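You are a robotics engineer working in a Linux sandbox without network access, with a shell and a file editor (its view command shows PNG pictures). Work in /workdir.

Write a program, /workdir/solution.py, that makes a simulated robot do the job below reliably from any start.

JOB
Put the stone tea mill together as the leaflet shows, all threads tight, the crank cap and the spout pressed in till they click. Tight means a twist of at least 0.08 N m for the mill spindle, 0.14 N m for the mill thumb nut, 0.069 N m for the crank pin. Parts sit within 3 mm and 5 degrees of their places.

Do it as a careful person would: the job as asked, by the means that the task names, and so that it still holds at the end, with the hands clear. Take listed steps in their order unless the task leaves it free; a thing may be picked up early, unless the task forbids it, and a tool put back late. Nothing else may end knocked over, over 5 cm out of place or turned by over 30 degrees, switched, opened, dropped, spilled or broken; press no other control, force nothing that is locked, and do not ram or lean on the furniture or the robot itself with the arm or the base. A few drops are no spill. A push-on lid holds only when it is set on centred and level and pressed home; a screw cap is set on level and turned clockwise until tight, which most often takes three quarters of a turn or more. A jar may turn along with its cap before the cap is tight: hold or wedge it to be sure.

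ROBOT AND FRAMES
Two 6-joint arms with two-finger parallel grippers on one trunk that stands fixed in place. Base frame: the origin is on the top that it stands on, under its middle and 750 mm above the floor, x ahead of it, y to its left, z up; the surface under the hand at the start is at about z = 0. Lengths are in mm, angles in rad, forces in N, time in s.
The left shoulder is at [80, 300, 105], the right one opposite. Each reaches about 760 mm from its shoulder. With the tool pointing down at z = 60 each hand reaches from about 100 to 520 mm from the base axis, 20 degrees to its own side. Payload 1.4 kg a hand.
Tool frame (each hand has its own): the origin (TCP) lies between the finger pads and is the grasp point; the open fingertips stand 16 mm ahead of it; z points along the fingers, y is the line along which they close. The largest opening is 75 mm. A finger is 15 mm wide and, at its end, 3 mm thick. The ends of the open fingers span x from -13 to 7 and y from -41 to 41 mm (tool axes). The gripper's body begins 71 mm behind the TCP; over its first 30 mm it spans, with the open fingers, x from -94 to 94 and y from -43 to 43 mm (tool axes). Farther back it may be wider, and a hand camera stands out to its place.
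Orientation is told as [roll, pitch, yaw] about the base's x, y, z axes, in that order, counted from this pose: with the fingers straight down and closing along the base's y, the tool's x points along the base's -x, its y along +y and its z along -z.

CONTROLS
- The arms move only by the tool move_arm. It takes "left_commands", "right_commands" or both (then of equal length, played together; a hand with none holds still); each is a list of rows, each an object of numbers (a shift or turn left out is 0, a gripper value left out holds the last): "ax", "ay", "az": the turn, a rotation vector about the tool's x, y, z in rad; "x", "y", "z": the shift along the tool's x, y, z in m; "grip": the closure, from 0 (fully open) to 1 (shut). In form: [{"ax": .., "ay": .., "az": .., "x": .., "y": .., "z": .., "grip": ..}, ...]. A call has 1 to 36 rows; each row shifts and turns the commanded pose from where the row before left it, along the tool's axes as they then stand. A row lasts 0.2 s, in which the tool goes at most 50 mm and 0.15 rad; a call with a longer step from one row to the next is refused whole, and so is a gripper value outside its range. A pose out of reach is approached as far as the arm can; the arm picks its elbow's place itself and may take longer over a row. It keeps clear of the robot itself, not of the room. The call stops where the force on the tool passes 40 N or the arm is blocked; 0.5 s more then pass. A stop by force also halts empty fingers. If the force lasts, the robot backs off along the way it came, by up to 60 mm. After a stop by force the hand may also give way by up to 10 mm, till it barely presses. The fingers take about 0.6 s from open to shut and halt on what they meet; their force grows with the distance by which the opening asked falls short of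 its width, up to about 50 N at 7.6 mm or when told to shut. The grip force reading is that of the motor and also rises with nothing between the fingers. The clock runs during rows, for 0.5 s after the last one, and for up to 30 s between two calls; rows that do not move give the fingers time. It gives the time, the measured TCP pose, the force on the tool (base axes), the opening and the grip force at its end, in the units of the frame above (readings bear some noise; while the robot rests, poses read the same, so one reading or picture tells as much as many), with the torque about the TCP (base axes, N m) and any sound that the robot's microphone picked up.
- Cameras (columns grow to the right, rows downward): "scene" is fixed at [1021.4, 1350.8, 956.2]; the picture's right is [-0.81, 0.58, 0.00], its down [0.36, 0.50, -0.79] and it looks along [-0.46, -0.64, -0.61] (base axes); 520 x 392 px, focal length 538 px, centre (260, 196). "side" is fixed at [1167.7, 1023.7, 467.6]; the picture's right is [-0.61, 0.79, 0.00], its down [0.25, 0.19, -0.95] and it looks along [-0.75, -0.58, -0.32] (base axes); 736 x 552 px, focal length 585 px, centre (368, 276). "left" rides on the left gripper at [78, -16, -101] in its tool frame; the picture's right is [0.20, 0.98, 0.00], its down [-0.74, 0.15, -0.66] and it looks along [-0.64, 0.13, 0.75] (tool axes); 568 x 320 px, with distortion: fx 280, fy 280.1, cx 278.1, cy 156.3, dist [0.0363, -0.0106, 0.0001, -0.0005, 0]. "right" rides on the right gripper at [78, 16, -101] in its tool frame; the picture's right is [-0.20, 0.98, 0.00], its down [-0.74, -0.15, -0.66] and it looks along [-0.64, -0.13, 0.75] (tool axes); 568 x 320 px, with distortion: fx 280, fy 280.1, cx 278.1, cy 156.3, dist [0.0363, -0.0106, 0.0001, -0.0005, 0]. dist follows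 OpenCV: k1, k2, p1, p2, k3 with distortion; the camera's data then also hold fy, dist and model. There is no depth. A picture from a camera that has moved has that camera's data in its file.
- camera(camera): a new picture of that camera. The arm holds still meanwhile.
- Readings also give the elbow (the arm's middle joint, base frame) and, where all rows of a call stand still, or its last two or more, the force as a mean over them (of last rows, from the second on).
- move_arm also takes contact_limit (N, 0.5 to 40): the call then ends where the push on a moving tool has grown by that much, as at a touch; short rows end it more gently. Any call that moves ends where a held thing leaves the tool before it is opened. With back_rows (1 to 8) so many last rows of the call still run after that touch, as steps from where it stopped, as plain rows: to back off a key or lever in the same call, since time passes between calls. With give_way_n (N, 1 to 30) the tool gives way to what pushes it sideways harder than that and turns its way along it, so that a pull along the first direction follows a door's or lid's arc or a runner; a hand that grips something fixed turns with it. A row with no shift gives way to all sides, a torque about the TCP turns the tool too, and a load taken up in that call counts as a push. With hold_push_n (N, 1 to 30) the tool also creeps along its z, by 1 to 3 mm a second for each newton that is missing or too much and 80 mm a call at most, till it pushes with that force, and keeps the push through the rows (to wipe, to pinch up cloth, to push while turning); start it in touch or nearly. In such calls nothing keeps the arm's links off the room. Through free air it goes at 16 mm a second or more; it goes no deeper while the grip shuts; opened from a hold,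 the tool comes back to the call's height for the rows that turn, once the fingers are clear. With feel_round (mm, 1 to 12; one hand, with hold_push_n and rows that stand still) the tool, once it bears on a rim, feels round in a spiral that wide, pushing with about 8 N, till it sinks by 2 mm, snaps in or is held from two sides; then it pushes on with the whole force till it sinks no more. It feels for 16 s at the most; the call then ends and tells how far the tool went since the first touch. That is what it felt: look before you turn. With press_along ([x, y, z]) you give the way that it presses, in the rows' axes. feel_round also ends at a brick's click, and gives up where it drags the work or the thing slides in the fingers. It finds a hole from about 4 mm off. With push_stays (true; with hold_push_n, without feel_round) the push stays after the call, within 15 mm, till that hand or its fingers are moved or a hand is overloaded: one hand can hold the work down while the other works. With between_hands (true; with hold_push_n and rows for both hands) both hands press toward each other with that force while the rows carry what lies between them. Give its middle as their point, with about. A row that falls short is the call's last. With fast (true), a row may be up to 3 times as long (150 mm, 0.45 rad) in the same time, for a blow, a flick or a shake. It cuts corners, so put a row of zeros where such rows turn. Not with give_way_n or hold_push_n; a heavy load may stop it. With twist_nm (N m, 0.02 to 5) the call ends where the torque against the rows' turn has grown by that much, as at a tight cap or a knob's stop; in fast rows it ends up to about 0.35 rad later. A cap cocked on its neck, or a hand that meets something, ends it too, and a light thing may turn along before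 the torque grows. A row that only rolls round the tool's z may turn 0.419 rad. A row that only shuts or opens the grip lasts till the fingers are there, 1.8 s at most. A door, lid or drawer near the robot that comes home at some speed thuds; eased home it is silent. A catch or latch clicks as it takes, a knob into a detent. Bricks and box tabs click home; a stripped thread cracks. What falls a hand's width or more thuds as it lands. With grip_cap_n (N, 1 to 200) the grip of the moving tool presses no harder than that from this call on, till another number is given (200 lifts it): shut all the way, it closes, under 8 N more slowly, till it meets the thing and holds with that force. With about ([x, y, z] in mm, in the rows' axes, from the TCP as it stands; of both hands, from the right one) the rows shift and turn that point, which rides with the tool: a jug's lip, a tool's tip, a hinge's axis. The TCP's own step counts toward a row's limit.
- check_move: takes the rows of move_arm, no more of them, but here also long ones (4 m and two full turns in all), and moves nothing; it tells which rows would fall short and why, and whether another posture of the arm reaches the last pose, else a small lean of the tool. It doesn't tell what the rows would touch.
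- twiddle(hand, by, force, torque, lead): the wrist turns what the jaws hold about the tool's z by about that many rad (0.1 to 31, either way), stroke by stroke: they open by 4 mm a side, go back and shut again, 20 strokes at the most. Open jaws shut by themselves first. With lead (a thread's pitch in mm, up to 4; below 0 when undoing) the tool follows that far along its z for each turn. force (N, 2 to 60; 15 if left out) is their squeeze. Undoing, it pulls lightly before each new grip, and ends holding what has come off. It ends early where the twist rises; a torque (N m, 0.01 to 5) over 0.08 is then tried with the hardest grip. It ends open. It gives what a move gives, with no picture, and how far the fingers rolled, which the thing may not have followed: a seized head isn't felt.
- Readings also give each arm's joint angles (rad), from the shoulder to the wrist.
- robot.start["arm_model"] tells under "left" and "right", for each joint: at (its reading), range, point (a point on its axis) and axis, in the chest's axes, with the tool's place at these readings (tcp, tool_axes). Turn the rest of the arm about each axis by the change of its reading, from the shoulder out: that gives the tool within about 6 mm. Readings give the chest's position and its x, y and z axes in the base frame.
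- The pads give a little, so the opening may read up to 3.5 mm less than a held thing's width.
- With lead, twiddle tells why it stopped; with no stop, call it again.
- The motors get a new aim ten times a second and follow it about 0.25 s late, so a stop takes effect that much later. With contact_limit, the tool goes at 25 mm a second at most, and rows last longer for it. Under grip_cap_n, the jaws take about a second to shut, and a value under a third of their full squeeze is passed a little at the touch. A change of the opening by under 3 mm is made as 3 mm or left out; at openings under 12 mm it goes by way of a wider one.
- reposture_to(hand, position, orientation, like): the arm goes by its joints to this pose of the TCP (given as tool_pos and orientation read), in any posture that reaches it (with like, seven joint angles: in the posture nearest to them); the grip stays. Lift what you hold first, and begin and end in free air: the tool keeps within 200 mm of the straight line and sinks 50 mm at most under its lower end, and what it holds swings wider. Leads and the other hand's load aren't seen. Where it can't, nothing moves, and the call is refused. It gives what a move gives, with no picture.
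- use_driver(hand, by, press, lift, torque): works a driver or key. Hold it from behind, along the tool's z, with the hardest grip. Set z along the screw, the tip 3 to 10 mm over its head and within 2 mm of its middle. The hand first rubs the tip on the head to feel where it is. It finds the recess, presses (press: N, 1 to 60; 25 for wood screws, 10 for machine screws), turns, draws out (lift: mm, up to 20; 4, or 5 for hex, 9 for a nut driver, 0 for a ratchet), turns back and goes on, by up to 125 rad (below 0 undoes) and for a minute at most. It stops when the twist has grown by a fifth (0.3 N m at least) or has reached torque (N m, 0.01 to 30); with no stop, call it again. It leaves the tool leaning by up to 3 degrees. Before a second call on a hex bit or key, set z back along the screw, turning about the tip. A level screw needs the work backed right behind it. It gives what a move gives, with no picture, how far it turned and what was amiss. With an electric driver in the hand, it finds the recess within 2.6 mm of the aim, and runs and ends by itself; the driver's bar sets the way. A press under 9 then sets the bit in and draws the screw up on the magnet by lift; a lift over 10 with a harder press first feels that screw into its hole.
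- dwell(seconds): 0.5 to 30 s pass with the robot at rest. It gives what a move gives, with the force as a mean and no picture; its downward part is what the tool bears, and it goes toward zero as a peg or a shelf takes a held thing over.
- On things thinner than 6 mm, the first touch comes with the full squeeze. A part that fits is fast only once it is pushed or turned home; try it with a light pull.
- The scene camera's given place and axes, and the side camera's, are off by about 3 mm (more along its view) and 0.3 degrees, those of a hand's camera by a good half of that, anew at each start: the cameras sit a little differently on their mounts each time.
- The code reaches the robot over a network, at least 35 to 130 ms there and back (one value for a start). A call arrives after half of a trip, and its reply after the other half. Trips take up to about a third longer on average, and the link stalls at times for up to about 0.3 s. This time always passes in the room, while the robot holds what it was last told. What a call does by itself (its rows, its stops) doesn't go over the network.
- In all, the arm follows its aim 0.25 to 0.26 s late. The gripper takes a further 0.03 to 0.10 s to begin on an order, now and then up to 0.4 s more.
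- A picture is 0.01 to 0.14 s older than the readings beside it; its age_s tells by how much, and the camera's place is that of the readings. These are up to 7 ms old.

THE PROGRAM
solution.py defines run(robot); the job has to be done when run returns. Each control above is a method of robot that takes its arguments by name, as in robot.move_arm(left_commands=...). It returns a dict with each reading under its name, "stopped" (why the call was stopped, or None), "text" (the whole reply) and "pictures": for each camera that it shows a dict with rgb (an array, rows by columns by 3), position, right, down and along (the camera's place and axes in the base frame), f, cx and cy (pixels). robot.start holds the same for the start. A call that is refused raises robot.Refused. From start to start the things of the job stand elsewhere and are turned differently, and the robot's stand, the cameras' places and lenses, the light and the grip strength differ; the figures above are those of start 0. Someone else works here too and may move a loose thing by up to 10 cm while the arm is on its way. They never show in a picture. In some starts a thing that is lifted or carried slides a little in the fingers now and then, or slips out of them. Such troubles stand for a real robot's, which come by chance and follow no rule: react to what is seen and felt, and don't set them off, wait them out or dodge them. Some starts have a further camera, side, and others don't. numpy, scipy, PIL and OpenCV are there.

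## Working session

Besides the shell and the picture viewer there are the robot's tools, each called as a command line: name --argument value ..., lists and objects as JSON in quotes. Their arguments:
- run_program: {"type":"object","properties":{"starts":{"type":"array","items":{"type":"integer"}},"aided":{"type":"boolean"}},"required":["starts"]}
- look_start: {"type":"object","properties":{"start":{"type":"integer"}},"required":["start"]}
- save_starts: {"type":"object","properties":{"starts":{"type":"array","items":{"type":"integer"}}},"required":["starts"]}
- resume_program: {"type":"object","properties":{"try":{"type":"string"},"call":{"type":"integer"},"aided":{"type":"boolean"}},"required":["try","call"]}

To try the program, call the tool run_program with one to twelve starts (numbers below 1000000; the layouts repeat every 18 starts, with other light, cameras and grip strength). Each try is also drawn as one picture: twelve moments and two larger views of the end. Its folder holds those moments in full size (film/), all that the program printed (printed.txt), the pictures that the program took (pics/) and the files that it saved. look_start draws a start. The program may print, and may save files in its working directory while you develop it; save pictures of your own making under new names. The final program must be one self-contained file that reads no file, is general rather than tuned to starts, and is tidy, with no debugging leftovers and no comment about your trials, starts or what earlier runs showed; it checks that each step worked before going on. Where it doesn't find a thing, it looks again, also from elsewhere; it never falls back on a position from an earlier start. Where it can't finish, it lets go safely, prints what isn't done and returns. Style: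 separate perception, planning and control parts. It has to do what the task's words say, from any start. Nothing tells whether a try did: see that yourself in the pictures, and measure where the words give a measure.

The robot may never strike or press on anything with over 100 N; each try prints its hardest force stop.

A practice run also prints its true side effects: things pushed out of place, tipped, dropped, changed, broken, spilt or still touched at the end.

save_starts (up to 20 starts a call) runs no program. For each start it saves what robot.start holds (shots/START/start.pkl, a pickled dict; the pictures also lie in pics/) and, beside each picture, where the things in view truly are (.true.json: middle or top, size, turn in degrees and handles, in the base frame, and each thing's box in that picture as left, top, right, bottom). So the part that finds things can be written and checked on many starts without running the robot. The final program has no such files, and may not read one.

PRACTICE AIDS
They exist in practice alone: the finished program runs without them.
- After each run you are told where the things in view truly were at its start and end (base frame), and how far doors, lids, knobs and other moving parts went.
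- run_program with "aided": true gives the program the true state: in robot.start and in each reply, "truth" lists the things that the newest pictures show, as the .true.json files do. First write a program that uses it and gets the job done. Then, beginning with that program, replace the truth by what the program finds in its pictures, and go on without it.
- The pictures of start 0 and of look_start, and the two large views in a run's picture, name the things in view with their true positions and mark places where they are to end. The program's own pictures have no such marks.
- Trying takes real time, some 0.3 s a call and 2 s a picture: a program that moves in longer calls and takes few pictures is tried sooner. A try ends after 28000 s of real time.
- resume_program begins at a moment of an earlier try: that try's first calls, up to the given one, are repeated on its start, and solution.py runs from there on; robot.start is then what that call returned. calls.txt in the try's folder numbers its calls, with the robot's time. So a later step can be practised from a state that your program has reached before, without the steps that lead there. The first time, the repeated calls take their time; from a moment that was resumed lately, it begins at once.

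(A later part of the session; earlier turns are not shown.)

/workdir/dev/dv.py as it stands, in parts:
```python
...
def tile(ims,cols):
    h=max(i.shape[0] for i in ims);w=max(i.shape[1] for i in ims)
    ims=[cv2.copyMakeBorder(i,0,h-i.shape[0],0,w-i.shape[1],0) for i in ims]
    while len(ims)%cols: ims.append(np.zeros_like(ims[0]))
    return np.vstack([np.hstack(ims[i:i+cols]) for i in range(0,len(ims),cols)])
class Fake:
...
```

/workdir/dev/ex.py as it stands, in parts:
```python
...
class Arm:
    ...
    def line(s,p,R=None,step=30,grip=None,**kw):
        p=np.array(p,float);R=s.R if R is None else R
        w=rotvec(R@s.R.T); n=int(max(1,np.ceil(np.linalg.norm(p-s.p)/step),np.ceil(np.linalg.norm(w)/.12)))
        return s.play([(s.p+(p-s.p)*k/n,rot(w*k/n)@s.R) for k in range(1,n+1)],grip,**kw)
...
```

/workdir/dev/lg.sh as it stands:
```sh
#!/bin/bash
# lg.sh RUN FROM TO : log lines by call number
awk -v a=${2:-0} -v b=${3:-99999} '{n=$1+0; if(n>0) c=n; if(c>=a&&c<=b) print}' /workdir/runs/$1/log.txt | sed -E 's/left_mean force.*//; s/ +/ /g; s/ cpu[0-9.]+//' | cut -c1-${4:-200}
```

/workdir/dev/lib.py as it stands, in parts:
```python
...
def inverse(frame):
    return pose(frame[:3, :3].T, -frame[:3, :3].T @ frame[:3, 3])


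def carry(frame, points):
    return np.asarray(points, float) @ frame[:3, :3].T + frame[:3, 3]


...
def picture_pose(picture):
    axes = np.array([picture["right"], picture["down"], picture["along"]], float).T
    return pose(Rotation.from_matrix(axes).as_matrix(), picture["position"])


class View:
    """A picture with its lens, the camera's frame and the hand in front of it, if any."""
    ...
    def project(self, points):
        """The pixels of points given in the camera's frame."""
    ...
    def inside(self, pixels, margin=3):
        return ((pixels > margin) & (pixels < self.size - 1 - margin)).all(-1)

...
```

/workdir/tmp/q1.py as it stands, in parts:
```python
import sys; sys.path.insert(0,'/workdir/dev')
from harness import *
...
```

```bash
cd /workdir; dev/lg.sh 013_start18 548 572 190 | grep -v "look look.choose cam(.*)$"; echo; dev/lg.sh 013_start32 556 588 190 | grep -v "look look.choose cam(.*)$"
```

```text
 548 939.9 l let_go.go n4 p(252,369,199) lag(2.0,-0.9,-1.4) F(0,-1,-2) Tz0.02 g38.1/0 
 549 look bring.look cam(0.2,0.0,0.1) stone=0.63 crank=0.16 nut=0.84 pin=0.23 spout=0.59
 549 look look.choose cam(0.0,0.0,-0.0) grip=0.46
DONE crank grip call 549 t 940 in mill (-77.7,-17.4,139.4) tilt 3.2 yaw -45 misfit (3.7,0.5,3.1) | truth ([294.0, 382.0, 160.0], 0, 44.0)
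SAVED s5 call 549 t 939.9
===== 6 crank cap
 551 944.7 l reach_for.travel n15 p(373,322,95) lag(3.6,-0.2,4.0) F(-0,0,1) Tz-0.06 g44.0/0 
 552 look reach_for.look cam(-0.0,0.1,0.4) base=0.52 board=1.00 bowl=0.78 sieve=0.97 spout=0.49
 552 look look.choose cam(-0.0,-0.0,0.0) cap=0.89
 553 946.5 l reach_for.go n3 p(388,323,50) lag(2.0,0.4,3.0) F(-0,-0,0) Tz0.00 g44.0/0 
 554 look reach_for.look cam(-0.1,0.4,0.1) base=1.00 board=0.99 bowl=0.69 spout=0.45
 554 look look.choose cam(-0.0,-0.0,0.1) cap=0.75
 554 look look.choose cam(-0.0,-0.0,0.1) cap=0.75
 555 947.8 l reach_for.go n1 p(398,323,34) lag(2.6,-0.6,4.2) F(-0,-0,1) Tz-0.02 g44.0/0 
 556 948.6 l reach_for.go n1 p(399,323,28) lag(1.5,-1.2,4.0) F(-2,1,3) Tz-0.05 g44.0/0 
 557 950.3 l pick.close n1 p(400,323,28) lag(2.7,-1.5,4.4) F(-0,-0,1) Tz-0.02 g19.2/29 
 558 951.9 l bring.pick n5 p(397,323,37) lag(-0.5,-1.0,-2.3) F(-1,-1,-1) Tz0.01 g19.2/29 
 559 952.9 l pick.go n2 p(400,324,59) lag(-0.6,0.3,-1.9) F(1,0,-1) Tz0.04 g19.2/29 
 560 look pick.look cam(-0.0,-0.1,-0.1) base=0.96 board=1.00 bowl=0.71 spout=0.51
 562 957.7 l put_down.travel n12 p(298,175,52) lag(3.2,-0.5,2.4) F(0,-1,0) Tz-0.03 g19.2/29 
 563 look put_down.look cam(-0.1,0.7,-0.0) board=0.89 sieve=0.94 cup=1.00
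 563 look look.choose cam(-0.0,-0.0,0.0) cap=0.50
 564 959.9 l put_down.go n2 p(289,180,28) lag(3.6,0.5,0.3) F(1,-1,-0) Tz0.04 g19.2/29 
 565 961.1 l put_down.slide n3 p(289,178,20) lag(3.4,-0.5,1.8) F(0,-0,0) Tz0.03 g19.2/29 
 566 962.1 l let_go.open n1 p(290,178,20) lag(4.0,-0.9,1.4) F(-0,-0,0) Tz-0.01 g34.0/0 
 567 963.5 l let_go.go n4 p(273,187,64) lag(2.8,-0.7,-0.8) F(0,0,-1) Tz-0.06 g34.0/0 
 569 965.7 l reach_for.travel n6 p(269,189,84) lag(3.3,-3.9,2.0) F(2,-0,0) Tz-0.01 g44.0/0 
 570 look reach_for.look cam(-0.2,0.2,0.0) board=1.00 bowl=0.74 sieve=0.79 spout=0.56 cup=1.00
TROUBLE crank cap the crank cap isn't where it was call 570
SAVED trouble call 570 t 965.7
 571 967.0 l let_go.open n1 p(269,189,84) lag(3.6,-3.5,1.9) F(1,-1,0) Tz0.00 g44.0/0 
 572 968.4 l let_go.go n4 p(248,201,127) lag(1.3,-1.5,0.4) F(0,0,-1) Tz0.02 g44.0/0 
===== 7 copper hopper

 557 973.2 l set_on.travel n18 p(267,384,232) lag(-0.8,-0.1,2.1) F(1,-1,2) Tz0.06 g19.1/27 rel(-0.2,0.4,30.1)(-0.1,0.3) 
 558 look set_on.look cam(0.1,0.0,0.1) stone=0.66 nut=0.83 pin=0.72 grip=0.85 hopper=0.84 spout=0.96
 558 look look.choose cam(-0.0,-0.0,-0.0) cap=0.65
 558 look look.choose cam(-0.0,-0.0,-0.0) cap=0.71
 558 look look.choose cam(-0.0,-0.0,0.0) cap=0.73
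 558 look look.choose cam(-0.0,-0.0,0.0) cap=0.67
 558 look look.choose cam(0.0,-0.0,-0.0) cap=0.55
 558 look look.choose cam(-0.0,-0.0,-0.0) base=1.00
 559 975.5 l line_up.go n1 p(269,385,216) lag(-0.2,0.0,0.9) F(1,-1,1) Tz0.03 g19.1/27 rel(0.1,-0.7,13.8)(0.1,-0.4) 
 560 look set_on.look cam(0.2,0.0,-0.0) base=0.92 stone=0.69 nut=0.77 pin=0.61 grip=0.85 hopper=0.86 spout=0.96
 560 look look.choose cam(-0.0,0.0,-0.0) cap=0.69
 560 look look.choose cam(-0.0,0.0,-0.0) cap=0.69
 560 look look.choose cam(-0.0,0.0,0.0) cap=0.67
 560 look look.choose cam(0.0,0.0,-0.0) cap=0.69
 560 look look.choose cam(-0.0,-0.0,0.0) cap=0.67
 560 look look.choose cam(0.0,0.0,0.0) cap=0.70
 561 977.7 l line_up.go n1 p(268,386,214) lag(0.1,0.6,0.7) F(0,-0,-0) Tz0.03 g19.1/28 rel(0.4,-0.3,11.9)(0.1,-0.2) 
 562 979.2 l set_on.slide n4 p(268,385,209) lag(0.3,-0.0,5.9) F(-0,-0,3) Tz0.01 g19.1/28 rel(-0.2,-0.6,6.9)(-0.5,1.3) 
 563 980.0 l line_up.go n1 p(267,385,209) lag(-0.3,0.0,-1.5) F(-1,-1,-2) Tz0.06 g19.1/27 rel(-0.0,0.8,7.1)(0.5,-1.0) 
 564 980.8 l settle.slide n1 p(269,385,217) lag(0.1,-0.1,-1.6) F(-0,-1,-2) Tz-0.01 g19.1/27 rel(-0.1,-0.3,14.8)(0.7,-1.0) 
 565 look set_on.look cam(0.3,0.2,-0.1) base=0.92 stone=0.68 nut=0.77 pin=0.69 grip=0.90 hopper=0.89 spout=1.00
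 565 look look.choose cam(-0.0,-0.0,0.0) cap=0.61
 565 look look.choose cam(0.0,0.0,0.0) cap=0.63
 565 look look.choose cam(0.0,0.0,0.0) cap=0.62
 565 look look.choose cam(0.0,-0.0,0.0) cap=0.65
 565 look look.choose cam(-0.0,-0.0,0.0) cap=0.42
 565 look look.choose cam(0.0,-0.0,-0.0) cap=0.68
 566 983.1 l line_up.go n1 p(269,385,215) lag(0.7,-0.3,-0.3) F(1,1,1) Tz-0.02 g19.1/27 rel(-0.4,-0.7,13.4)(0.1,-0.1) 
 567 983.9 l settle.slide n1 p(268,385,216) lag(1.0,-0.5,-0.0) F(0,-0,-0) Tz0.05 g19.1/27 rel(-0.2,-0.3,13.7)(0.1,-0.0) 
 568 985.5 l set_on.slide n5 p(268,386,209) lag(1.5,0.2,5.2) F(0,-0,4) Tz-0.01 g19.1/27 rel(0.7,-0.7,6.7)(-0.4,0.9) 
 569 986.6 l set_on.slide n2 p(269,385,207) lag(2.7,-0.0,12.4) F(0,-0,4) Tz0.03 g19.1/27 rel(0.6,-2.1,5.7)(-0.9,2.1) 
 570 987.6 l let_go.open n1 p(271,386,201) lag(4.1,0.8,6.4) F(-0,-0,1) Tz0.01 g34.1/0 
 571 989.1 l let_go.go n4 p(239,372,231) lag(0.4,0.4,-2.4) F(-0,0,-0) Tz-0.01 g34.1/0 
 572 look bring.look cam(0.3,0.3,0.2) base=0.92 stone=0.74 crank=0.92 nut=0.78 pin=0.21 grip=0.76 hopper=0.82
 574 992.4 l press.travel n7 p(254,377,251) lag(-0.4,-1.5,-1.2) F(-1,-0,-1) Tz0.00 g0.0/30 
 575 look press.look cam(0.2,-0.1,0.1) base=1.00 stone=0.72 nut=0.78 grip=0.96 hopper=0.87 spout=0.93
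 575 look look.choose cam(-0.1,-0.0,0.1) cap=0.59
 575 look look.choose cam(-0.0,-0.0,0.0) cap=0.57
 576 994.0 l press.go n2 p(266,384,229) lag(-0.8,-2.0,1.6) F(1,-0,0) Tz-0.03 g0.0/31 
 577 994.8 l settle.slide n1 p(267,386,227) lag(-1.1,-1.6,0.5) F(-0,-1,0) Tz0.00 g0.0/30 
 578 996.3 l press.go n4 p(269,387,218) lag(1.3,-0.1,6.5) F(-0,-1,3) Tz0.03 g0.0/31 
 579 997.4 l press n2 p(269,387,218) lag(10.5,3.5,15.9) F(-2,0,8) Tz-0.01 g0.0/30 
 580 998.5 l press n2 p(270,386,215) lag(21.3,6.7,22.3) F(-2,-1,8) Tz-0.02 g0.0/30 
 581 999.5 l press n2 p(270,385,215) lag(30.7,9.9,30.1) F(-0,0,13) Tz-0.03 g0.0/30 
 582 1000.6 l press n2 p(270,384,214) lag(40.5,12.9,36.6) F(-1,-0,17) Tz-0.01 g0.0/30 
 583 1001.6 l press n2 p(268,383,211) lag(49.3,16.1,40.7) F(-1,0,19) Tz0.00 g0.0/31 
 584 1002.6 l press n2 p(268,382,210) lag(58.7,19.7,44.6) F(-1,-0,22) Tz0.02 g0.0/30 heard: snap
 585 1005.4 l press n10 p(269,387,217) lag(3.7,2.3,6.7) F(1,-0,5) Tz0.02 g0.0/30 
 586 1006.4 l press.slide n2 p(265,385,228) lag(-0.4,0.3,-1.1) F(-1,-1,-1) Tz0.00 g0.0/31 
 587 1007.5 l press.go n2 p(251,378,251) lag(0.2,-0.1,-2.9) F(-1,1,-2) Tz-0.04 g0.0/31 
DONE crank cap call 587 t 1008 in mill (-77.7,8.4,183.5) tilt 1.4 yaw 30 misfit (2.2,0.8,1.4) | truth ([274.0, 389.0, 191.0], 0, 115.0)
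SAVED s6 call 587 t 1007.5
===== 7 copper hopper
```

```bash
cd /workdir; for s in 19:570:598 25:529:555 26:557:579; do IFS=: read a b c <<< $s; dev/lg.sh 013_start$a $b $c 150 | grep -v "look.choose cam(.*)$" | grep -v "reach_for.go\|reach_for.look"; echo; done
```

```text
 570 look bring.look cam(-0.0,0.3,0.1) board=1.00 stone=0.62 crank=0.70 nut=0.73 pin=0.60 cup=0.82
 570 look look.choose cam(-0.0,-0.0,0.0) grip=0.77
DONE crank grip call 570 t 985 in mill (-81.2,5.7,137.9) tilt 1.3 yaw 30 misfit (1.6,-0.3,1.3) | truth ([327.0, 47.0, 160.0], 0, -64.0)
SAVED s5 call 570 t 985.3
===== 6 crank cap
 572 989.9 r reach_for.travel n15 p(169,61,83) lag(-3.2,-3.5,-1.8) F(-0,-2,0) Tz0.01 g44.0/0 
 573 look look.choose cam(0.0,-0.0,0.0) cap=0.87
 575 look look.choose cam(-0.0,-0.0,0.0) cap=0.72
 575 look look.choose cam(-0.0,-0.0,0.0) cap=0.72
 578 996.0 r pick.close n1 p(182,106,28) lag(-3.0,0.8,1.2) F(-1,-1,1) Tz0.02 g18.9/29 
 579 997.6 r bring.pick n5 p(183,104,39) lag(-2.5,-0.8,-3.6) F(0,0,-1) Tz0.00 g18.9/29 
 580 998.5 r pick.go n1 p(182,107,57) lag(-2.8,-0.3,-4.5) F(0,-1,-1) Tz0.00 g18.9/29 
 581 look pick.look cam(0.2,0.1,-0.3) base=1.00 board=0.99 bowl=0.89 sieve=0.80 cup=0.65
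 581 look look.choose cam(0.0,-0.0,0.0) cap=0.45
 581 look look.choose cam(-0.0,0.0,-0.0) cap=0.50
 581 look look.choose cam(-0.0,0.0,-0.0) cap=0.45
 583 1004.0 r set_on.travel n17 p(321,41,233) lag(-1.0,0.8,3.9) F(1,1,2) Tz-0.05 g18.9/29 rel(-0.7,-1.0,32.1)(0.3,-0.3) 
 584 look set_on.look cam(0.5,-0.3,0.5) pin=0.72 grip=0.70 cup=0.74
 584 look look.choose cam(0.0,0.0,0.0) cap=0.51
 585 1006.2 r line_up.go n1 p(321,42,214) lag(-0.8,1.8,1.6) F(2,2,2) Tz0.02 g18.9/29 rel(-1.1,0.3,12.4)(-0.1,-0.1) 
 586 1007.0 r settle.slide n1 p(321,41,213) lag(-0.6,1.9,-2.4) F(-1,-2,-2) Tz0.04 g18.9/29 rel(-0.0,0.1,11.0)(-0.3,0.1) 
 587 1007.8 r settle.slide n1 p(321,41,219) lag(-1.1,1.5,-0.3) F(-0,-1,-0) Tz0.07 g18.9/29 rel(0.2,-0.4,17.0)(-0.1,-0.0) 
 588 look set_on.look cam(-0.0,0.2,0.2) pin=0.71 grip=0.83 cup=0.77
 588 look look.choose cam(-0.0,0.0,0.0) cap=0.53
 588 look look.choose cam(-0.0,-0.0,0.0) cap=0.52
 588 look look.choose cam(0.0,0.0,0.0) cap=0.47
 588 look look.choose cam(-0.0,-0.0,-0.0) cap=0.51
 588 look look.choose cam(0.0,0.0,0.0) cap=0.39
 588 look look.choose cam(0.0,0.0,0.0) cap=0.42
 589 1009.8 r line_up.go n1 p(321,41,217) lag(-1.0,2.2,3.4) F(1,-0,0) Tz0.03 g18.9/29 rel(-0.7,0.1,15.5)(0.1,-0.0) 
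 590 1010.6 r settle.slide n1 p(322,40,212) lag(-0.4,1.6,1.3) F(1,2,2) Tz-0.06 g18.9/29 rel(0.8,0.4,9.8)(-0.4,0.3) 
 591 1011.5 r settle.slide n1 p(321,41,211) lag(-0.8,1.4,0.5) F(-0,0,1) Tz0.01 g18.9/29 rel(0.2,-0.4,8.9)(-0.5,0.4) 
 592 1012.3 r settle.slide n1 p(320,41,213) lag(-1.8,1.4,-0.3) F(1,1,1) Tz0.02 g18.9/29 rel(-0.1,-1.0,11.1)(-0.3,0.3) 
 593 1013.8 r set_on.slide n4 p(321,42,208) lag(-1.5,2.4,4.9) F(2,0,3) Tz-0.01 g18.9/29 rel(-1.1,-0.6,6.0)(0.1,-0.0) 
 594 1014.8 r set_on.slide n2 p(322,42,207) lag(-0.3,2.6,12.2) F(0,1,3) Tz0.01 g18.9/29 rel(-1.7,0.7,5.1)(1.1,-0.5) 
 595 1015.8 r let_go.open n1 p(321,41,202) lag(-1.3,1.4,7.3) F(0,-0,0) Tz-0.01 g34.1/0 heard: thud
 596 1017.3 r let_go.go n4 p(303,15,232) lag(-1.9,1.9,-1.5) F(-1,-0,-2) Tz0.00 g34.1/0 
 597 look bring.look cam(-0.5,0.8,0.1) crank=0.55 nut=0.91 pin=0.74 grip=0.89 cup=0.76
TROUBLE crank cap the crank cap isn't where it was call 597
SAVED trouble call 597 t 1017.3
 598 1018.8 r let_go.open n1 p(302,16,232) lag(-1.7,1.9,-1.6) F(-1,-1,0) Tz0.00 g45.1/0 

 529 look bring.look cam(0.0,-0.2,0.2) base=0.96 stone=0.67 crank=0.88 nut=0.74 pin=0.73 hopper=0.73 lid=0.77
 529 look look.choose cam(-0.0,-0.0,0.0) grip=0.89
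DONE crank grip call 529 t 903 in mill (-76.7,22.9,137.2) tilt 0.1 yaw -15 misfit (1.5,-1.8,0.2) | truth ([326.0, -288.0, 160.0], 0, -108.0)
SAVED s5 call 529 t 903.3
===== 6 crank cap
 531 908.0 r reach_for.travel n16 p(160,-201,92) lag(0.3,-2.9,0.3) F(1,0,0) Tz0.01 g43.7/0 
 532 look look.choose cam(-0.0,-0.0,0.0) cap=0.86
 534 look look.choose cam(-0.0,-0.0,0.1) cap=0.84
 537 913.6 r pick.close n1 p(189,-191,28) lag(1.3,-3.4,1.1) F(-1,-1,2) Tz-0.02 g18.5/30 
 538 915.3 r bring.pick n5 p(188,-191,41) lag(-0.4,-3.5,-2.0) F(-0,-0,-1) Tz0.02 g18.5/30 
 539 916.1 r pick.go n1 p(189,-190,58) lag(-0.3,-2.7,-2.1) F(1,0,-0) Tz0.08 g18.5/30 
 540 look pick.look cam(-0.1,-0.1,-0.1) base=0.66 board=1.00 bowl=0.74 sieve=0.76
 540 look look.choose cam(-0.0,0.0,0.0) cap=0.52
 540 look look.choose cam(-0.0,0.0,0.0) cap=0.61
 540 look look.choose cam(0.0,0.0,0.0) cap=0.57
 542 921.7 r set_on.travel n18 p(321,-287,235) lag(1.4,-0.6,2.3) F(1,-0,2) Tz0.02 g18.5/30 rel(0.5,1.7,30.7)(-0.1,-0.8) 
 543 look set_on.look cam(0.0,0.1,0.1) stone=0.78 crank=0.85 nut=0.65 pin=0.74 grip=0.82 hopper=0.79 lid=0.76
 543 look look.choose cam(0.0,0.0,-0.0) cap=0.75
 543 look look.choose cam(0.0,0.0,-0.0) cap=0.82
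 543 look look.choose cam(0.0,0.0,-0.0) cap=0.79
 543 look look.choose cam(0.0,0.0,-0.0) cap=0.82
 543 look look.choose cam(0.0,0.0,-0.0) cap=0.78
 543 look look.choose cam(0.0,-0.0,-0.0) base=1.00
 544 923.8 r line_up.go n1 p(320,-287,216) lag(1.7,-1.2,-0.3) F(1,0,2) Tz0.00 g18.5/30 rel(0.4,0.0,12.3)(-0.1,1.3) 
 545 924.6 r settle.slide n1 p(319,-286,217) lag(1.1,-0.8,-2.1) F(0,-0,-2) Tz0.02 g18.5/30 rel(-0.3,-0.6,13.2)(-0.1,1.3) 
 546 look set_on.look cam(-0.0,-0.1,-0.0) base=1.00 sleeve=0.50 stone=0.77 crank=0.81 nut=0.71 pin=0.83 grip=0.80 hopper=0.82 lid=0.73
 546 look look.choose cam(0.0,0.0,0.0) cap=0.82
 547 926.0 r line_up.go n1 p(320,-286,218) lag(2.4,-1.4,-0.1) F(1,-0,1) Tz-0.01 g18.5/30 rel(-0.3,1.0,14.2)(-0.2,0.0) 
 548 926.8 r settle.slide n1 p(318,-285,217) lag(1.5,-0.7,-0.8) F(0,0,2) Tz-0.02 g18.5/29 rel(-0.6,-1.0,13.5)(-0.2,0.1) 
 549 927.6 r settle.slide n1 p(319,-286,218) lag(1.2,-0.5,-0.7) F(1,0,1) Tz0.03 g18.5/30 rel(-0.3,-0.3,13.6)(-0.2,0.0) 
 550 929.2 r set_on.slide n5 p(319,-286,210) lag(1.5,-0.8,4.7) F(-0,-0,3) Tz0.00 g18.5/30 rel(-0.0,0.5,6.4)(-0.0,-1.0) 
 551 930.2 r set_on.slide n2 p(320,-286,209) lag(2.0,-0.8,12.4) F(-1,1,8) Tz0.01 g18.5/30 rel(-0.2,1.5,5.7)(0.3,-2.5) 
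 552 931.6 r let_go.open n1 p(319,-286,210) lag(1.3,-0.5,13.0) F(-1,0,1) Tz0.02 g33.7/0 heard: thud, thud
 553 933.0 r let_go.go n4 p(301,-286,243) lag(1.6,-1.7,-0.9) F(-1,0,-2) Tz-0.01 g33.7/0 
 554 look bring.look cam(0.1,-0.1,0.0) base=1.00 sleeve=0.47 stone=0.82 crank=0.71 nut=0.80 pin=0.94 grip=0.92 hopper=0.74 lid=0.77
 554 look look.choose cam(-0.0,0.0,0.0) cap=0.31
TROUBLE crank cap the crank cap isn't where it was call 554
SAVED trouble call 554 t 933.0
 555 934.8 r let_go.open n1 p(301,-287,243) lag(1.4,-1.7,-0.6) F(-1,-1,-1) Tz-0.04 g44.4/0 

 557 look bring.look cam(0.0,0.0,-0.1) stone=0.47 crank=0.56 nut=0.72 pin=0.61 sieve=0.72 cup=0.66
 557 look look.choose cam(0.0,0.0,-0.0) grip=0.84
DONE crank grip call 557 t 898 in mill (-82.4,-4.4,137.5) tilt 1.9 yaw 45 misfit (3.4,-0.9,1.8) | truth ([294.0, -23.0, 160.0], 0, -47.0)
SAVED s5 call 557 t 898.2
===== 6 crank cap
 559 902.7 r reach_for.travel n14 p(174,13,91) lag(-2.7,-4.9,-0.4) F(-0,-1,-1) Tz0.03 g43.6/0 
 560 look look.choose cam(-0.0,-0.0,0.0) cap=0.82
 562 look look.choose cam(0.0,-0.0,-0.0) cap=0.80
 565 908.1 r pick.close n1 p(181,46,28) lag(1.7,-1.4,1.2) F(-1,-3,0) Tz0.02 g19.1/27 
 566 909.6 r bring.pick n5 p(177,46,38) lag(-1.3,-2.4,-4.8) F(-0,-0,-1) Tz0.05 g19.1/26 
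 567 910.6 r pick.go n2 p(180,47,59) lag(-1.9,-1.7,-3.6) F(0,-1,0) Tz-0.04 g19.1/27 
 568 look pick.look cam(-0.2,0.1,-0.2) base=1.00 board=1.00
 568 look look.choose cam(-0.0,-0.0,0.0) cap=0.57
 568 look look.choose cam(-0.0,0.0,0.0) cap=0.61
 568 look look.choose cam(-0.0,0.0,0.0) cap=0.61
 570 918.2 r put_down.travel n25 p(344,-452,55) lag(9.4,-1.3,1.9) F(1,0,1) Tz-0.02 g19.1/27 
 571 look put_down.look cam(0.3,-0.0,-0.5) lid=0.89
 571 look look.choose cam(-0.0,0.0,0.0) cap=0.70
 571 look look.choose cam(-0.0,-0.0,-0.0) cap=0.86
 572 919.5 r put_down.go n2 p(331,-449,28) lag(7.5,-1.0,-0.4) F(2,-1,0) Tz0.00 g19.1/27 
 573 920.6 r put_down.slide n3 p(331,-448,22) lag(7.3,-0.7,2.3) F(0,-0,1) Tz0.03 g19.1/26 
 574 921.6 r let_go.open n1 p(330,-448,22) lag(7.2,-0.7,2.0) F(-0,0,-0) Tz-0.02 g34.0/0 
 575 923.0 r let_go.go n4 p(314,-437,65) lag(5.5,2.2,-1.9) F(-2,0,-2) Tz-0.04 g34.0/0 
 577 925.3 r reach_for.travel n6 p(313,-436,83) lag(4.7,0.3,1.1) F(2,-1,0) Tz-0.07 g43.9/0 
TROUBLE crank cap the crank cap isn't where it was call 578
SAVED trouble call 578 t 925.3
 579 926.4 r let_go.open n1 p(313,-436,82) lag(4.4,0.5,0.9) F(0,0,0) Tz-0.01 g43.9/0 
```

```bash
cd /workdir; python3 - <<'E'
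import sys; sys.path.insert(0,'dev')
from dv import *
ims=[cv2.imread(f'runs/013_start{s}/v/{n:04d}.jpg') for s,n in((18,549),(18,563),(18,570),(32,565))]
cv2.imwrite('tmp/a.png',cv2.resize(tile(ims,2),None,fx=.8,fy=.8,interpolation=cv2.INTER_AREA))
E
```

```text
(no output)
```

View /workdir/tmp/a.png

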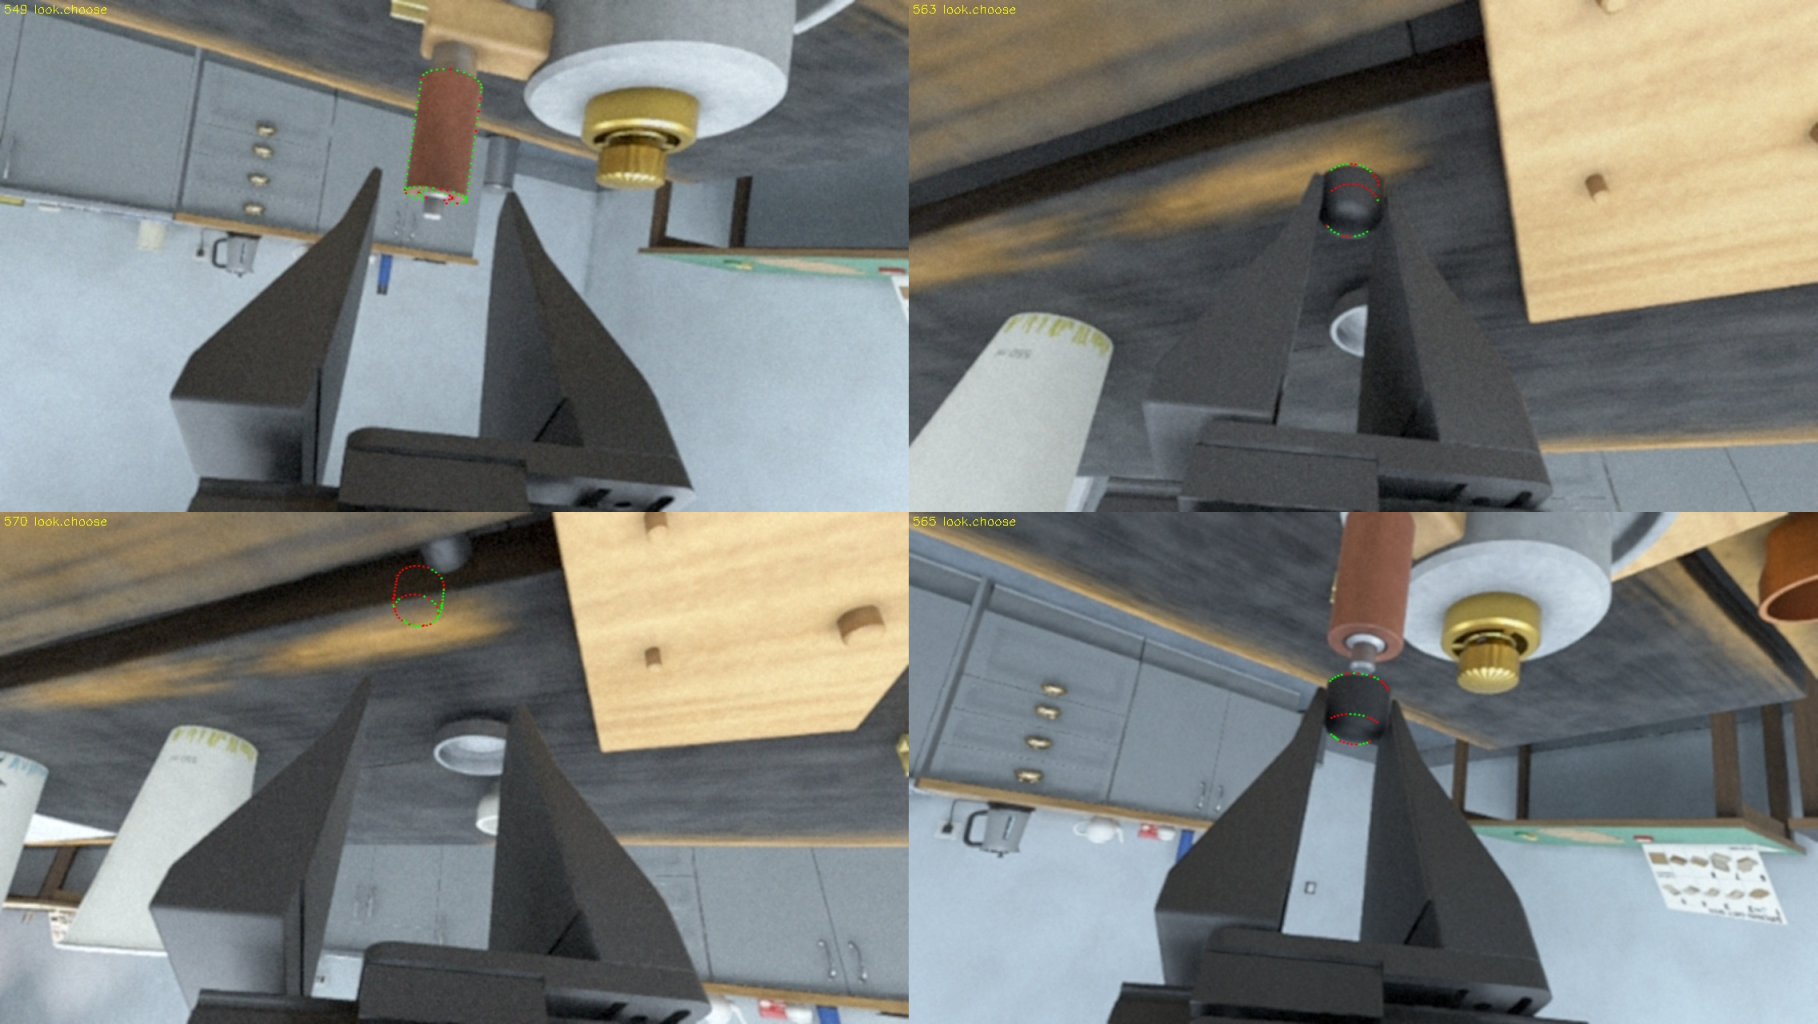

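```bash
cd /workdir; for s in 21:112:138 22:110:119 24:132:141 27:125:134 32:718:727 25:700:722; do IFS=: read a b c <<< $s; echo "== $a"; dev/lg.sh 013_start$a $b $c 150 | grep -v "look " | grep -v "settle\|reach_for"; done
```

```text
== 21
 119 195.6 l pick.close n1 p(170,110,18) lag(-2.5,-1.5,4.0) F(-0,-1,2) Tz-0.01 g21.4/28 
 120 197.2 l bring.pick n5 p(169,112,29) lag(-3.3,0.9,-1.1) F(0,0,-3) Tz-0.02 g21.3/28 
 121 198.0 l pick.go n1 p(170,110,49) lag(-2.4,0.8,-0.6) F(-1,0,-1) Tz0.01 g21.3/28 
 124 206.0 l set_on.travel n32 p(279,559,110) lag(1.1,0.9,1.0) F(0,0,0) Tz0.02 g21.3/27 rel(0.7,-2.3,29.0)(0.3,10.0) 
 126 207.3 l line_up.go n1 p(276,558,107) lag(-0.7,0.6,1.6) F(0,1,-0) Tz0.04 g21.3/28 rel(-1.2,0.4,24.5)(-0.5,9.6) 
 129 209.2 l line_up.go n1 p(279,559,104) lag(-0.6,1.7,2.8) F(-1,-0,0) Tz0.02 g21.3/28 rel(-0.2,-2.9,22.3)(0.0,10.0) 
 131 211.4 l set_on.slide n4 p(277,558,93) lag(-1.0,0.3,3.5) F(1,2,2) Tz-0.05 g21.3/28 rel(-1.9,-1.2,11.3)(0.4,10.0) 
 132 212.4 l set_on.slide n2 p(278,558,90) lag(-0.5,0.3,11.7) F(0,4,5) Tz-0.03 g21.4/28 rel(-2.0,-2.2,8.2)(0.2,10.5) 
 133 213.4 l let_go.open n1 p(279,559,86) lag(0.1,1.7,7.7) F(0,0,1) Tz-0.01 g36.3/0 
 134 214.4 l let_go.go n2 p(275,562,95) lag(0.1,-0.5,1.1) F(0,-2,-0) Tz0.02 g36.3/0 
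 137 217.0 l press.travel n20 p(264,555,129) lag(-5.7,7.8,-5.0) F(-1,-2,-2) Tz0.01 g3.0/0 stopped in row 6 (left hand): the held thing left the tool; 
TROUBLE bamboo spout the left arm stopped: stopped in row 6 (left hand): the held thing left the tool; the commanded pose is now the measured one call
SAVED trouble call 137 t 217.0
 138 218.2 l let_go.open n1 p(264,555,129) lag(0.1,0.0,0.1) F(-0,1,1) Tz0.04 g44.7/0 
== 22
 111 175.7 l line_up.go n1 p(275,639,101) lag(0.8,-0.0,-0.1) F(-0,5,1) Tz0.01 g21.4/28 rel(0.2,-4.0,20.7)(0.4,24.0) 
 115 179.6 l set_on.slide n4 p(275,639,95) lag(-0.8,-0.4,-0.9) F(-0,1,1) Tz-0.03 g21.4/27 rel(-0.4,-3.9,15.1)(0.5,24.0) 
 116 180.8 l set_on.slide n3 p(275,638,92) lag(-1.0,-0.7,8.3) F(-1,5,6) Tz-0.06 g21.4/28 rel(-0.9,-4.5,12.1)(0.5,25.1) 
 117 182.3 l let_go.open n1 p(275,638,93) lag(-1.5,-1.2,9.3) F(-0,-1,-0) Tz-0.02 g36.4/0 
 118 183.5 l let_go.go n3 p(261,644,115) lag(1.5,-2.0,-0.3) F(0,-2,-2) Tz0.04 g36.4/0 
TROUBLE bamboo spout the bamboo spout isn't where it was call 119
SAVED trouble call 119 t 183.5
== 24
 134 213.9 l set_on.slide n4 p(299,657,93) lag(2.0,0.3,2.3) F(0,1,1) Tz-0.04 g21.3/27 rel(1.0,-4.0,13.3)(0.3,24.1) 
 135 215.0 l set_on.slide n2 p(300,657,92) lag(2.1,0.1,12.4) F(-0,3,5) Tz0.03 g21.3/25 rel(0.7,-4.8,12.9)(0.3,25.0) 
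 136 216.4 l let_go.open n1 p(299,657,93) lag(1.6,-0.3,13.1) F(0,1,-0) Tz0.04 g36.4/0 
 137 217.5 l let_go.go n2 p(292,660,103) lag(4.6,-1.0,2.6) F(0,2,1) Tz0.00 g36.4/0 
 140 222.6 l press.travel n18 p(281,644,128) lag(-0.4,1.9,-1.0) F(-1,-4,-2) Tz0.02 g0.0/0 
TROUBLE bamboo spout the bamboo spout isn't where it was call 141
SAVED trouble call 141 t 222.6
== 27
 129 195.5 l line_up.go n1 p(304,638,102) lag(0.4,0.2,-0.8) F(1,3,1) Tz0.03 g21.3/28 rel(0.6,-3.7,22.1)(0.5,24.1) 
 130 196.9 l set_on.slide n4 p(304,638,93) lag(0.5,0.4,-0.2) F(1,2,2) Tz0.00 g21.3/27 rel(0.7,-4.0,13.3)(0.4,24.2) 
 131 197.8 l set_on.slide n2 p(304,638,92) lag(0.5,0.2,9.9) F(-1,4,6) Tz-0.05 g21.3/28 rel(0.5,-4.3,12.7)(-0.1,24.8) 
 132 199.2 l let_go.open n1 p(303,638,93) lag(-0.2,0.4,10.6) F(0,-0,-1) Tz-0.01 g36.4/0 
 133 200.3 l let_go.go n3 p(288,642,122) lag(2.5,-2.4,1.4) F(-2,-6,-2) Tz0.02 g36.4/0 
TROUBLE bamboo spout the bamboo spout isn't where it was call 134
SAVED trouble call 134 t 200.3
== 32
 718 1158.1 l line_up.go n1 p(291,569,110) lag(-2.9,-0.6,2.0) F(-1,-1,0) Tz0.00 g21.3/26 rel(-1.6,-2.6,29.0)(0.0,24.1) 
 721 1160.2 l line_up.go n1 p(293,571,107) lag(-2.6,0.1,3.6) F(0,-0,1) Tz0.06 g21.3/26 rel(0.2,-4.5,26.3)(-0.2,24.3) 
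 723 1162.4 l set_on.slide n4 p(293,570,95) lag(-2.2,0.1,3.9) F(-0,-1,0) Tz0.02 g21.3/27 rel(-0.1,-4.2,14.2)(-0.2,24.4) 
 724 1163.5 l set_on.slide n2 p(292,570,93) lag(-2.6,0.2,12.8) F(-1,4,6) Tz-0.03 g21.3/26 rel(-0.3,-4.2,12.1)(0.1,25.4) 
 725 1164.5 l let_go.open n1 p(294,568,85) lag(-1.6,-2.1,4.7) F(-1,0,-1) Tz0.00 g36.3/0 
 726 1166.0 l let_go.go n4 p(274,578,126) lag(-0.6,-1.8,2.1) F(0,-3,-2) Tz0.00 g36.3/0 
TROUBLE bamboo spout the bamboo spout isn't where it was call 727
SAVED trouble call 727 t 1166.0
== 25
 700 1101.5 r set_on.slide n4 p(293,-462,93) lag(4.3,-1.1,1.2) F(-1,0,1) Tz-0.01 g21.5/30 rel(0.0,-0.1,11.5)(-0.2,-5.2) 
 701 1102.7 r set_on.slide n3 p(294,-462,89) lag(4.8,-1.9,9.0) F(1,-3,6) Tz0.26 g21.5/30 rel(0.7,0.7,6.9)(-0.2,-5.8) 
 702 1104.1 r let_go.open n1 p(293,-462,89) lag(3.9,-1.2,9.3) F(0,1,-1) Tz-0.01 g36.3/0 
 703 1105.5 r let_go.go n4 p(288,-477,126) lag(5.4,-1.1,-0.5) F(-1,0,0) Tz-0.02 g36.3/0 
 706 1110.7 r press.travel n19 p(285,-455,131) lag(3.4,-2.8,-1.2) F(1,-1,0) Tz0.01 g0.0/2 
 708 1112.8 r press.go n2 p(292,-445,105) lag(3.9,-2.7,-0.1) F(1,-1,1) Tz-0.02 g0.0/2 
 710 1114.8 r press.go n3 p(292,-445,94) lag(4.4,-1.8,3.7) F(-0,-1,4) Tz0.00 g0.0/2 
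 711 1115.8 r press n2 p(291,-446,93) lag(8.6,-2.6,10.0) F(-0,0,5) Tz-0.04 g0.0/2 
 712 1116.9 r press n2 p(291,-446,92) lag(13.8,-2.8,15.5) F(2,-2,11) Tz0.06 g0.0/2 
 713 1117.9 r press n2 p(291,-446,91) lag(18.6,-3.4,21.6) F(1,1,13) Tz0.03 g0.0/2 
 714 1118.9 r press n2 p(290,-446,90) lag(22.9,-4.4,26.7) F(0,-0,16) Tz0.04 g0.0/1 
 715 1119.9 r press n2 p(289,-447,90) lag(27.9,-5.4,32.5) F(1,0,19) Tz0.00 g0.0/1 
 716 1120.9 r press n2 p(289,-446,87) lag(32.8,-5.0,35.9) F(2,1,22) Tz-0.03 g0.0/1 
 717 1121.7 r press n1 p(288,-445,86) lag(37.9,-5.2,39.8) F(1,0,26) Tz-0.02 g0.0/1 
 718 1122.5 r press n1 p(288,-445,85) lag(42.9,-5.9,44.8) F(1,-1,29) Tz0.00 g0.0/1 
 719 1123.3 r press n1 p(288,-446,85) lag(47.9,-6.8,49.6) F(2,1,33) Tz0.02 g0.0/2 
 720 1125.8 r press n9 p(292,-445,92) lag(7.5,-3.2,2.5) F(2,-2,2) Tz0.03 g0.0/2 
 721 1126.8 r press.slide n2 p(288,-441,106) lag(3.9,0.4,-3.5) F(-2,1,-2) Tz0.04 g0.0/1 
 722 1127.8 r press.go n2 p(278,-450,133) lag(4.4,-0.1,-3.6) F(-1,2,-1) Tz0.05 g0.0/1 
TROUBLE bamboo spout the bamboo spout doesn't click call 722
SAVED trouble call 722 t 1127.8
```

```bash
cd /workdir; python3 - <<'E'
import sys; sys.path.insert(0,'dev')
from dv import *
def last(s,n):
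    fs=[f for f in sorted(glob.glob(f'runs/013_start{s}/v/*.jpg')) if int(f[-8:-4])<=n]; return fs
ims=[]
for s,n in((21,137),(22,119),(24,141),(25,722)):
    fs=last(s,n)
    for f in (fs[-3:-1] if s in(21,25) else fs[-2:]): ims.append(cv2.imread(f)[:420,200:1000])
cv2.imwrite('tmp/a.png',tile(ims,2))
E
```

```text
(no output)
```

View /workdir/tmp/a.png

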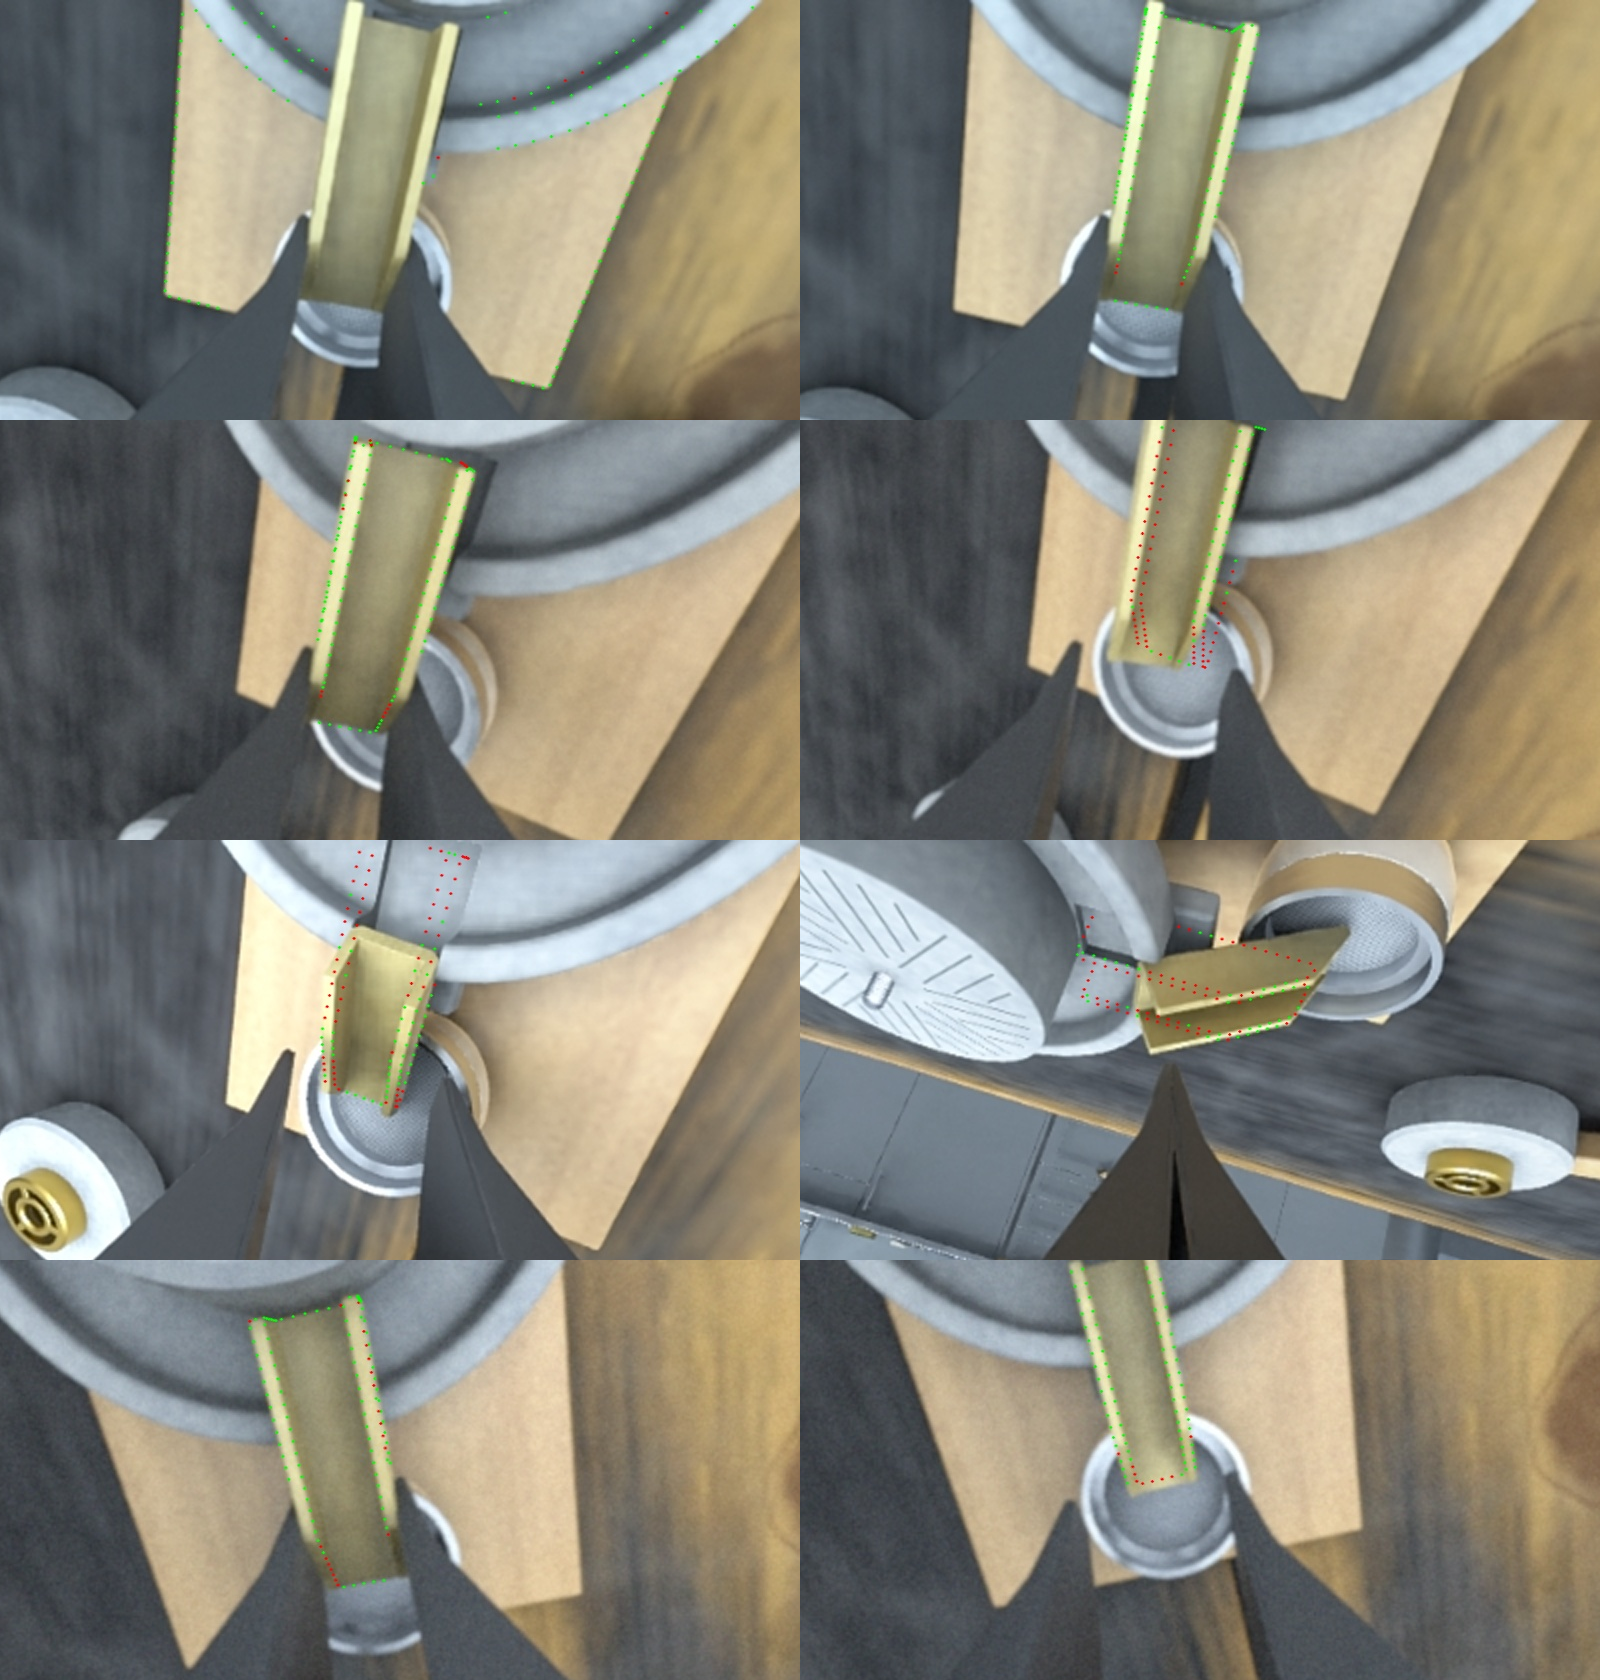

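```bash
cd /workdir; cat > tmp/q3.py <<'E'
import sys; sys.path.insert(0,'/workdir/dev')
from dv import *
out=[]
for k in range(18):
    r=Fake(k); st=r.start
    for n in ('scene','side'):
        if n not in st['pictures']: continue
        p=st['pictures'][n]; v=View(p,None); C=picture_pose(p)
        for side in('left','right'):
            L=picture_pose(st['pictures'][side]); s=carry(inverse(C),L[:3,3]); u=v.project(s); sc=v.focal[0]/s[2]
            if v.inside(u,45): out.append((sc,k,n,side,u,v,C,L))
out.sort(key=lambda o:-o[0]); ims=[]
for sc,k,n,side,u,v,C,L in out[:20]:
    z=3/sc; M=np.array([[z,0,190-z*u[0]],[0,z,150-z*u[1]]]); im=cv2.warpAffine((255*(v.rgb[:,:,::-1]/255.)**.6).astype(np.uint8),M,(380,300),flags=cv2.INTER_CUBIC)
    for ax,c in zip(range(3),((0,0,255),(0,255,0),(255,0,0))):
        e=v.project(carry(inverse(C),L[:3,3]+10*L[:3,ax])); cv2.line(im,(190,150),tuple((M@np.r_[e,1]).astype(int).tolist()),c,1)
    cv2.putText(im,f'{k} {n} {side} {sc:.2f}',(4,16),0,.5,(0,255,255),1); ims.append(im)
cv2.imwrite('tmp/a.png',tile(ims,5))
E
python3 tmp/q3.py
```

```text
(no output)
```

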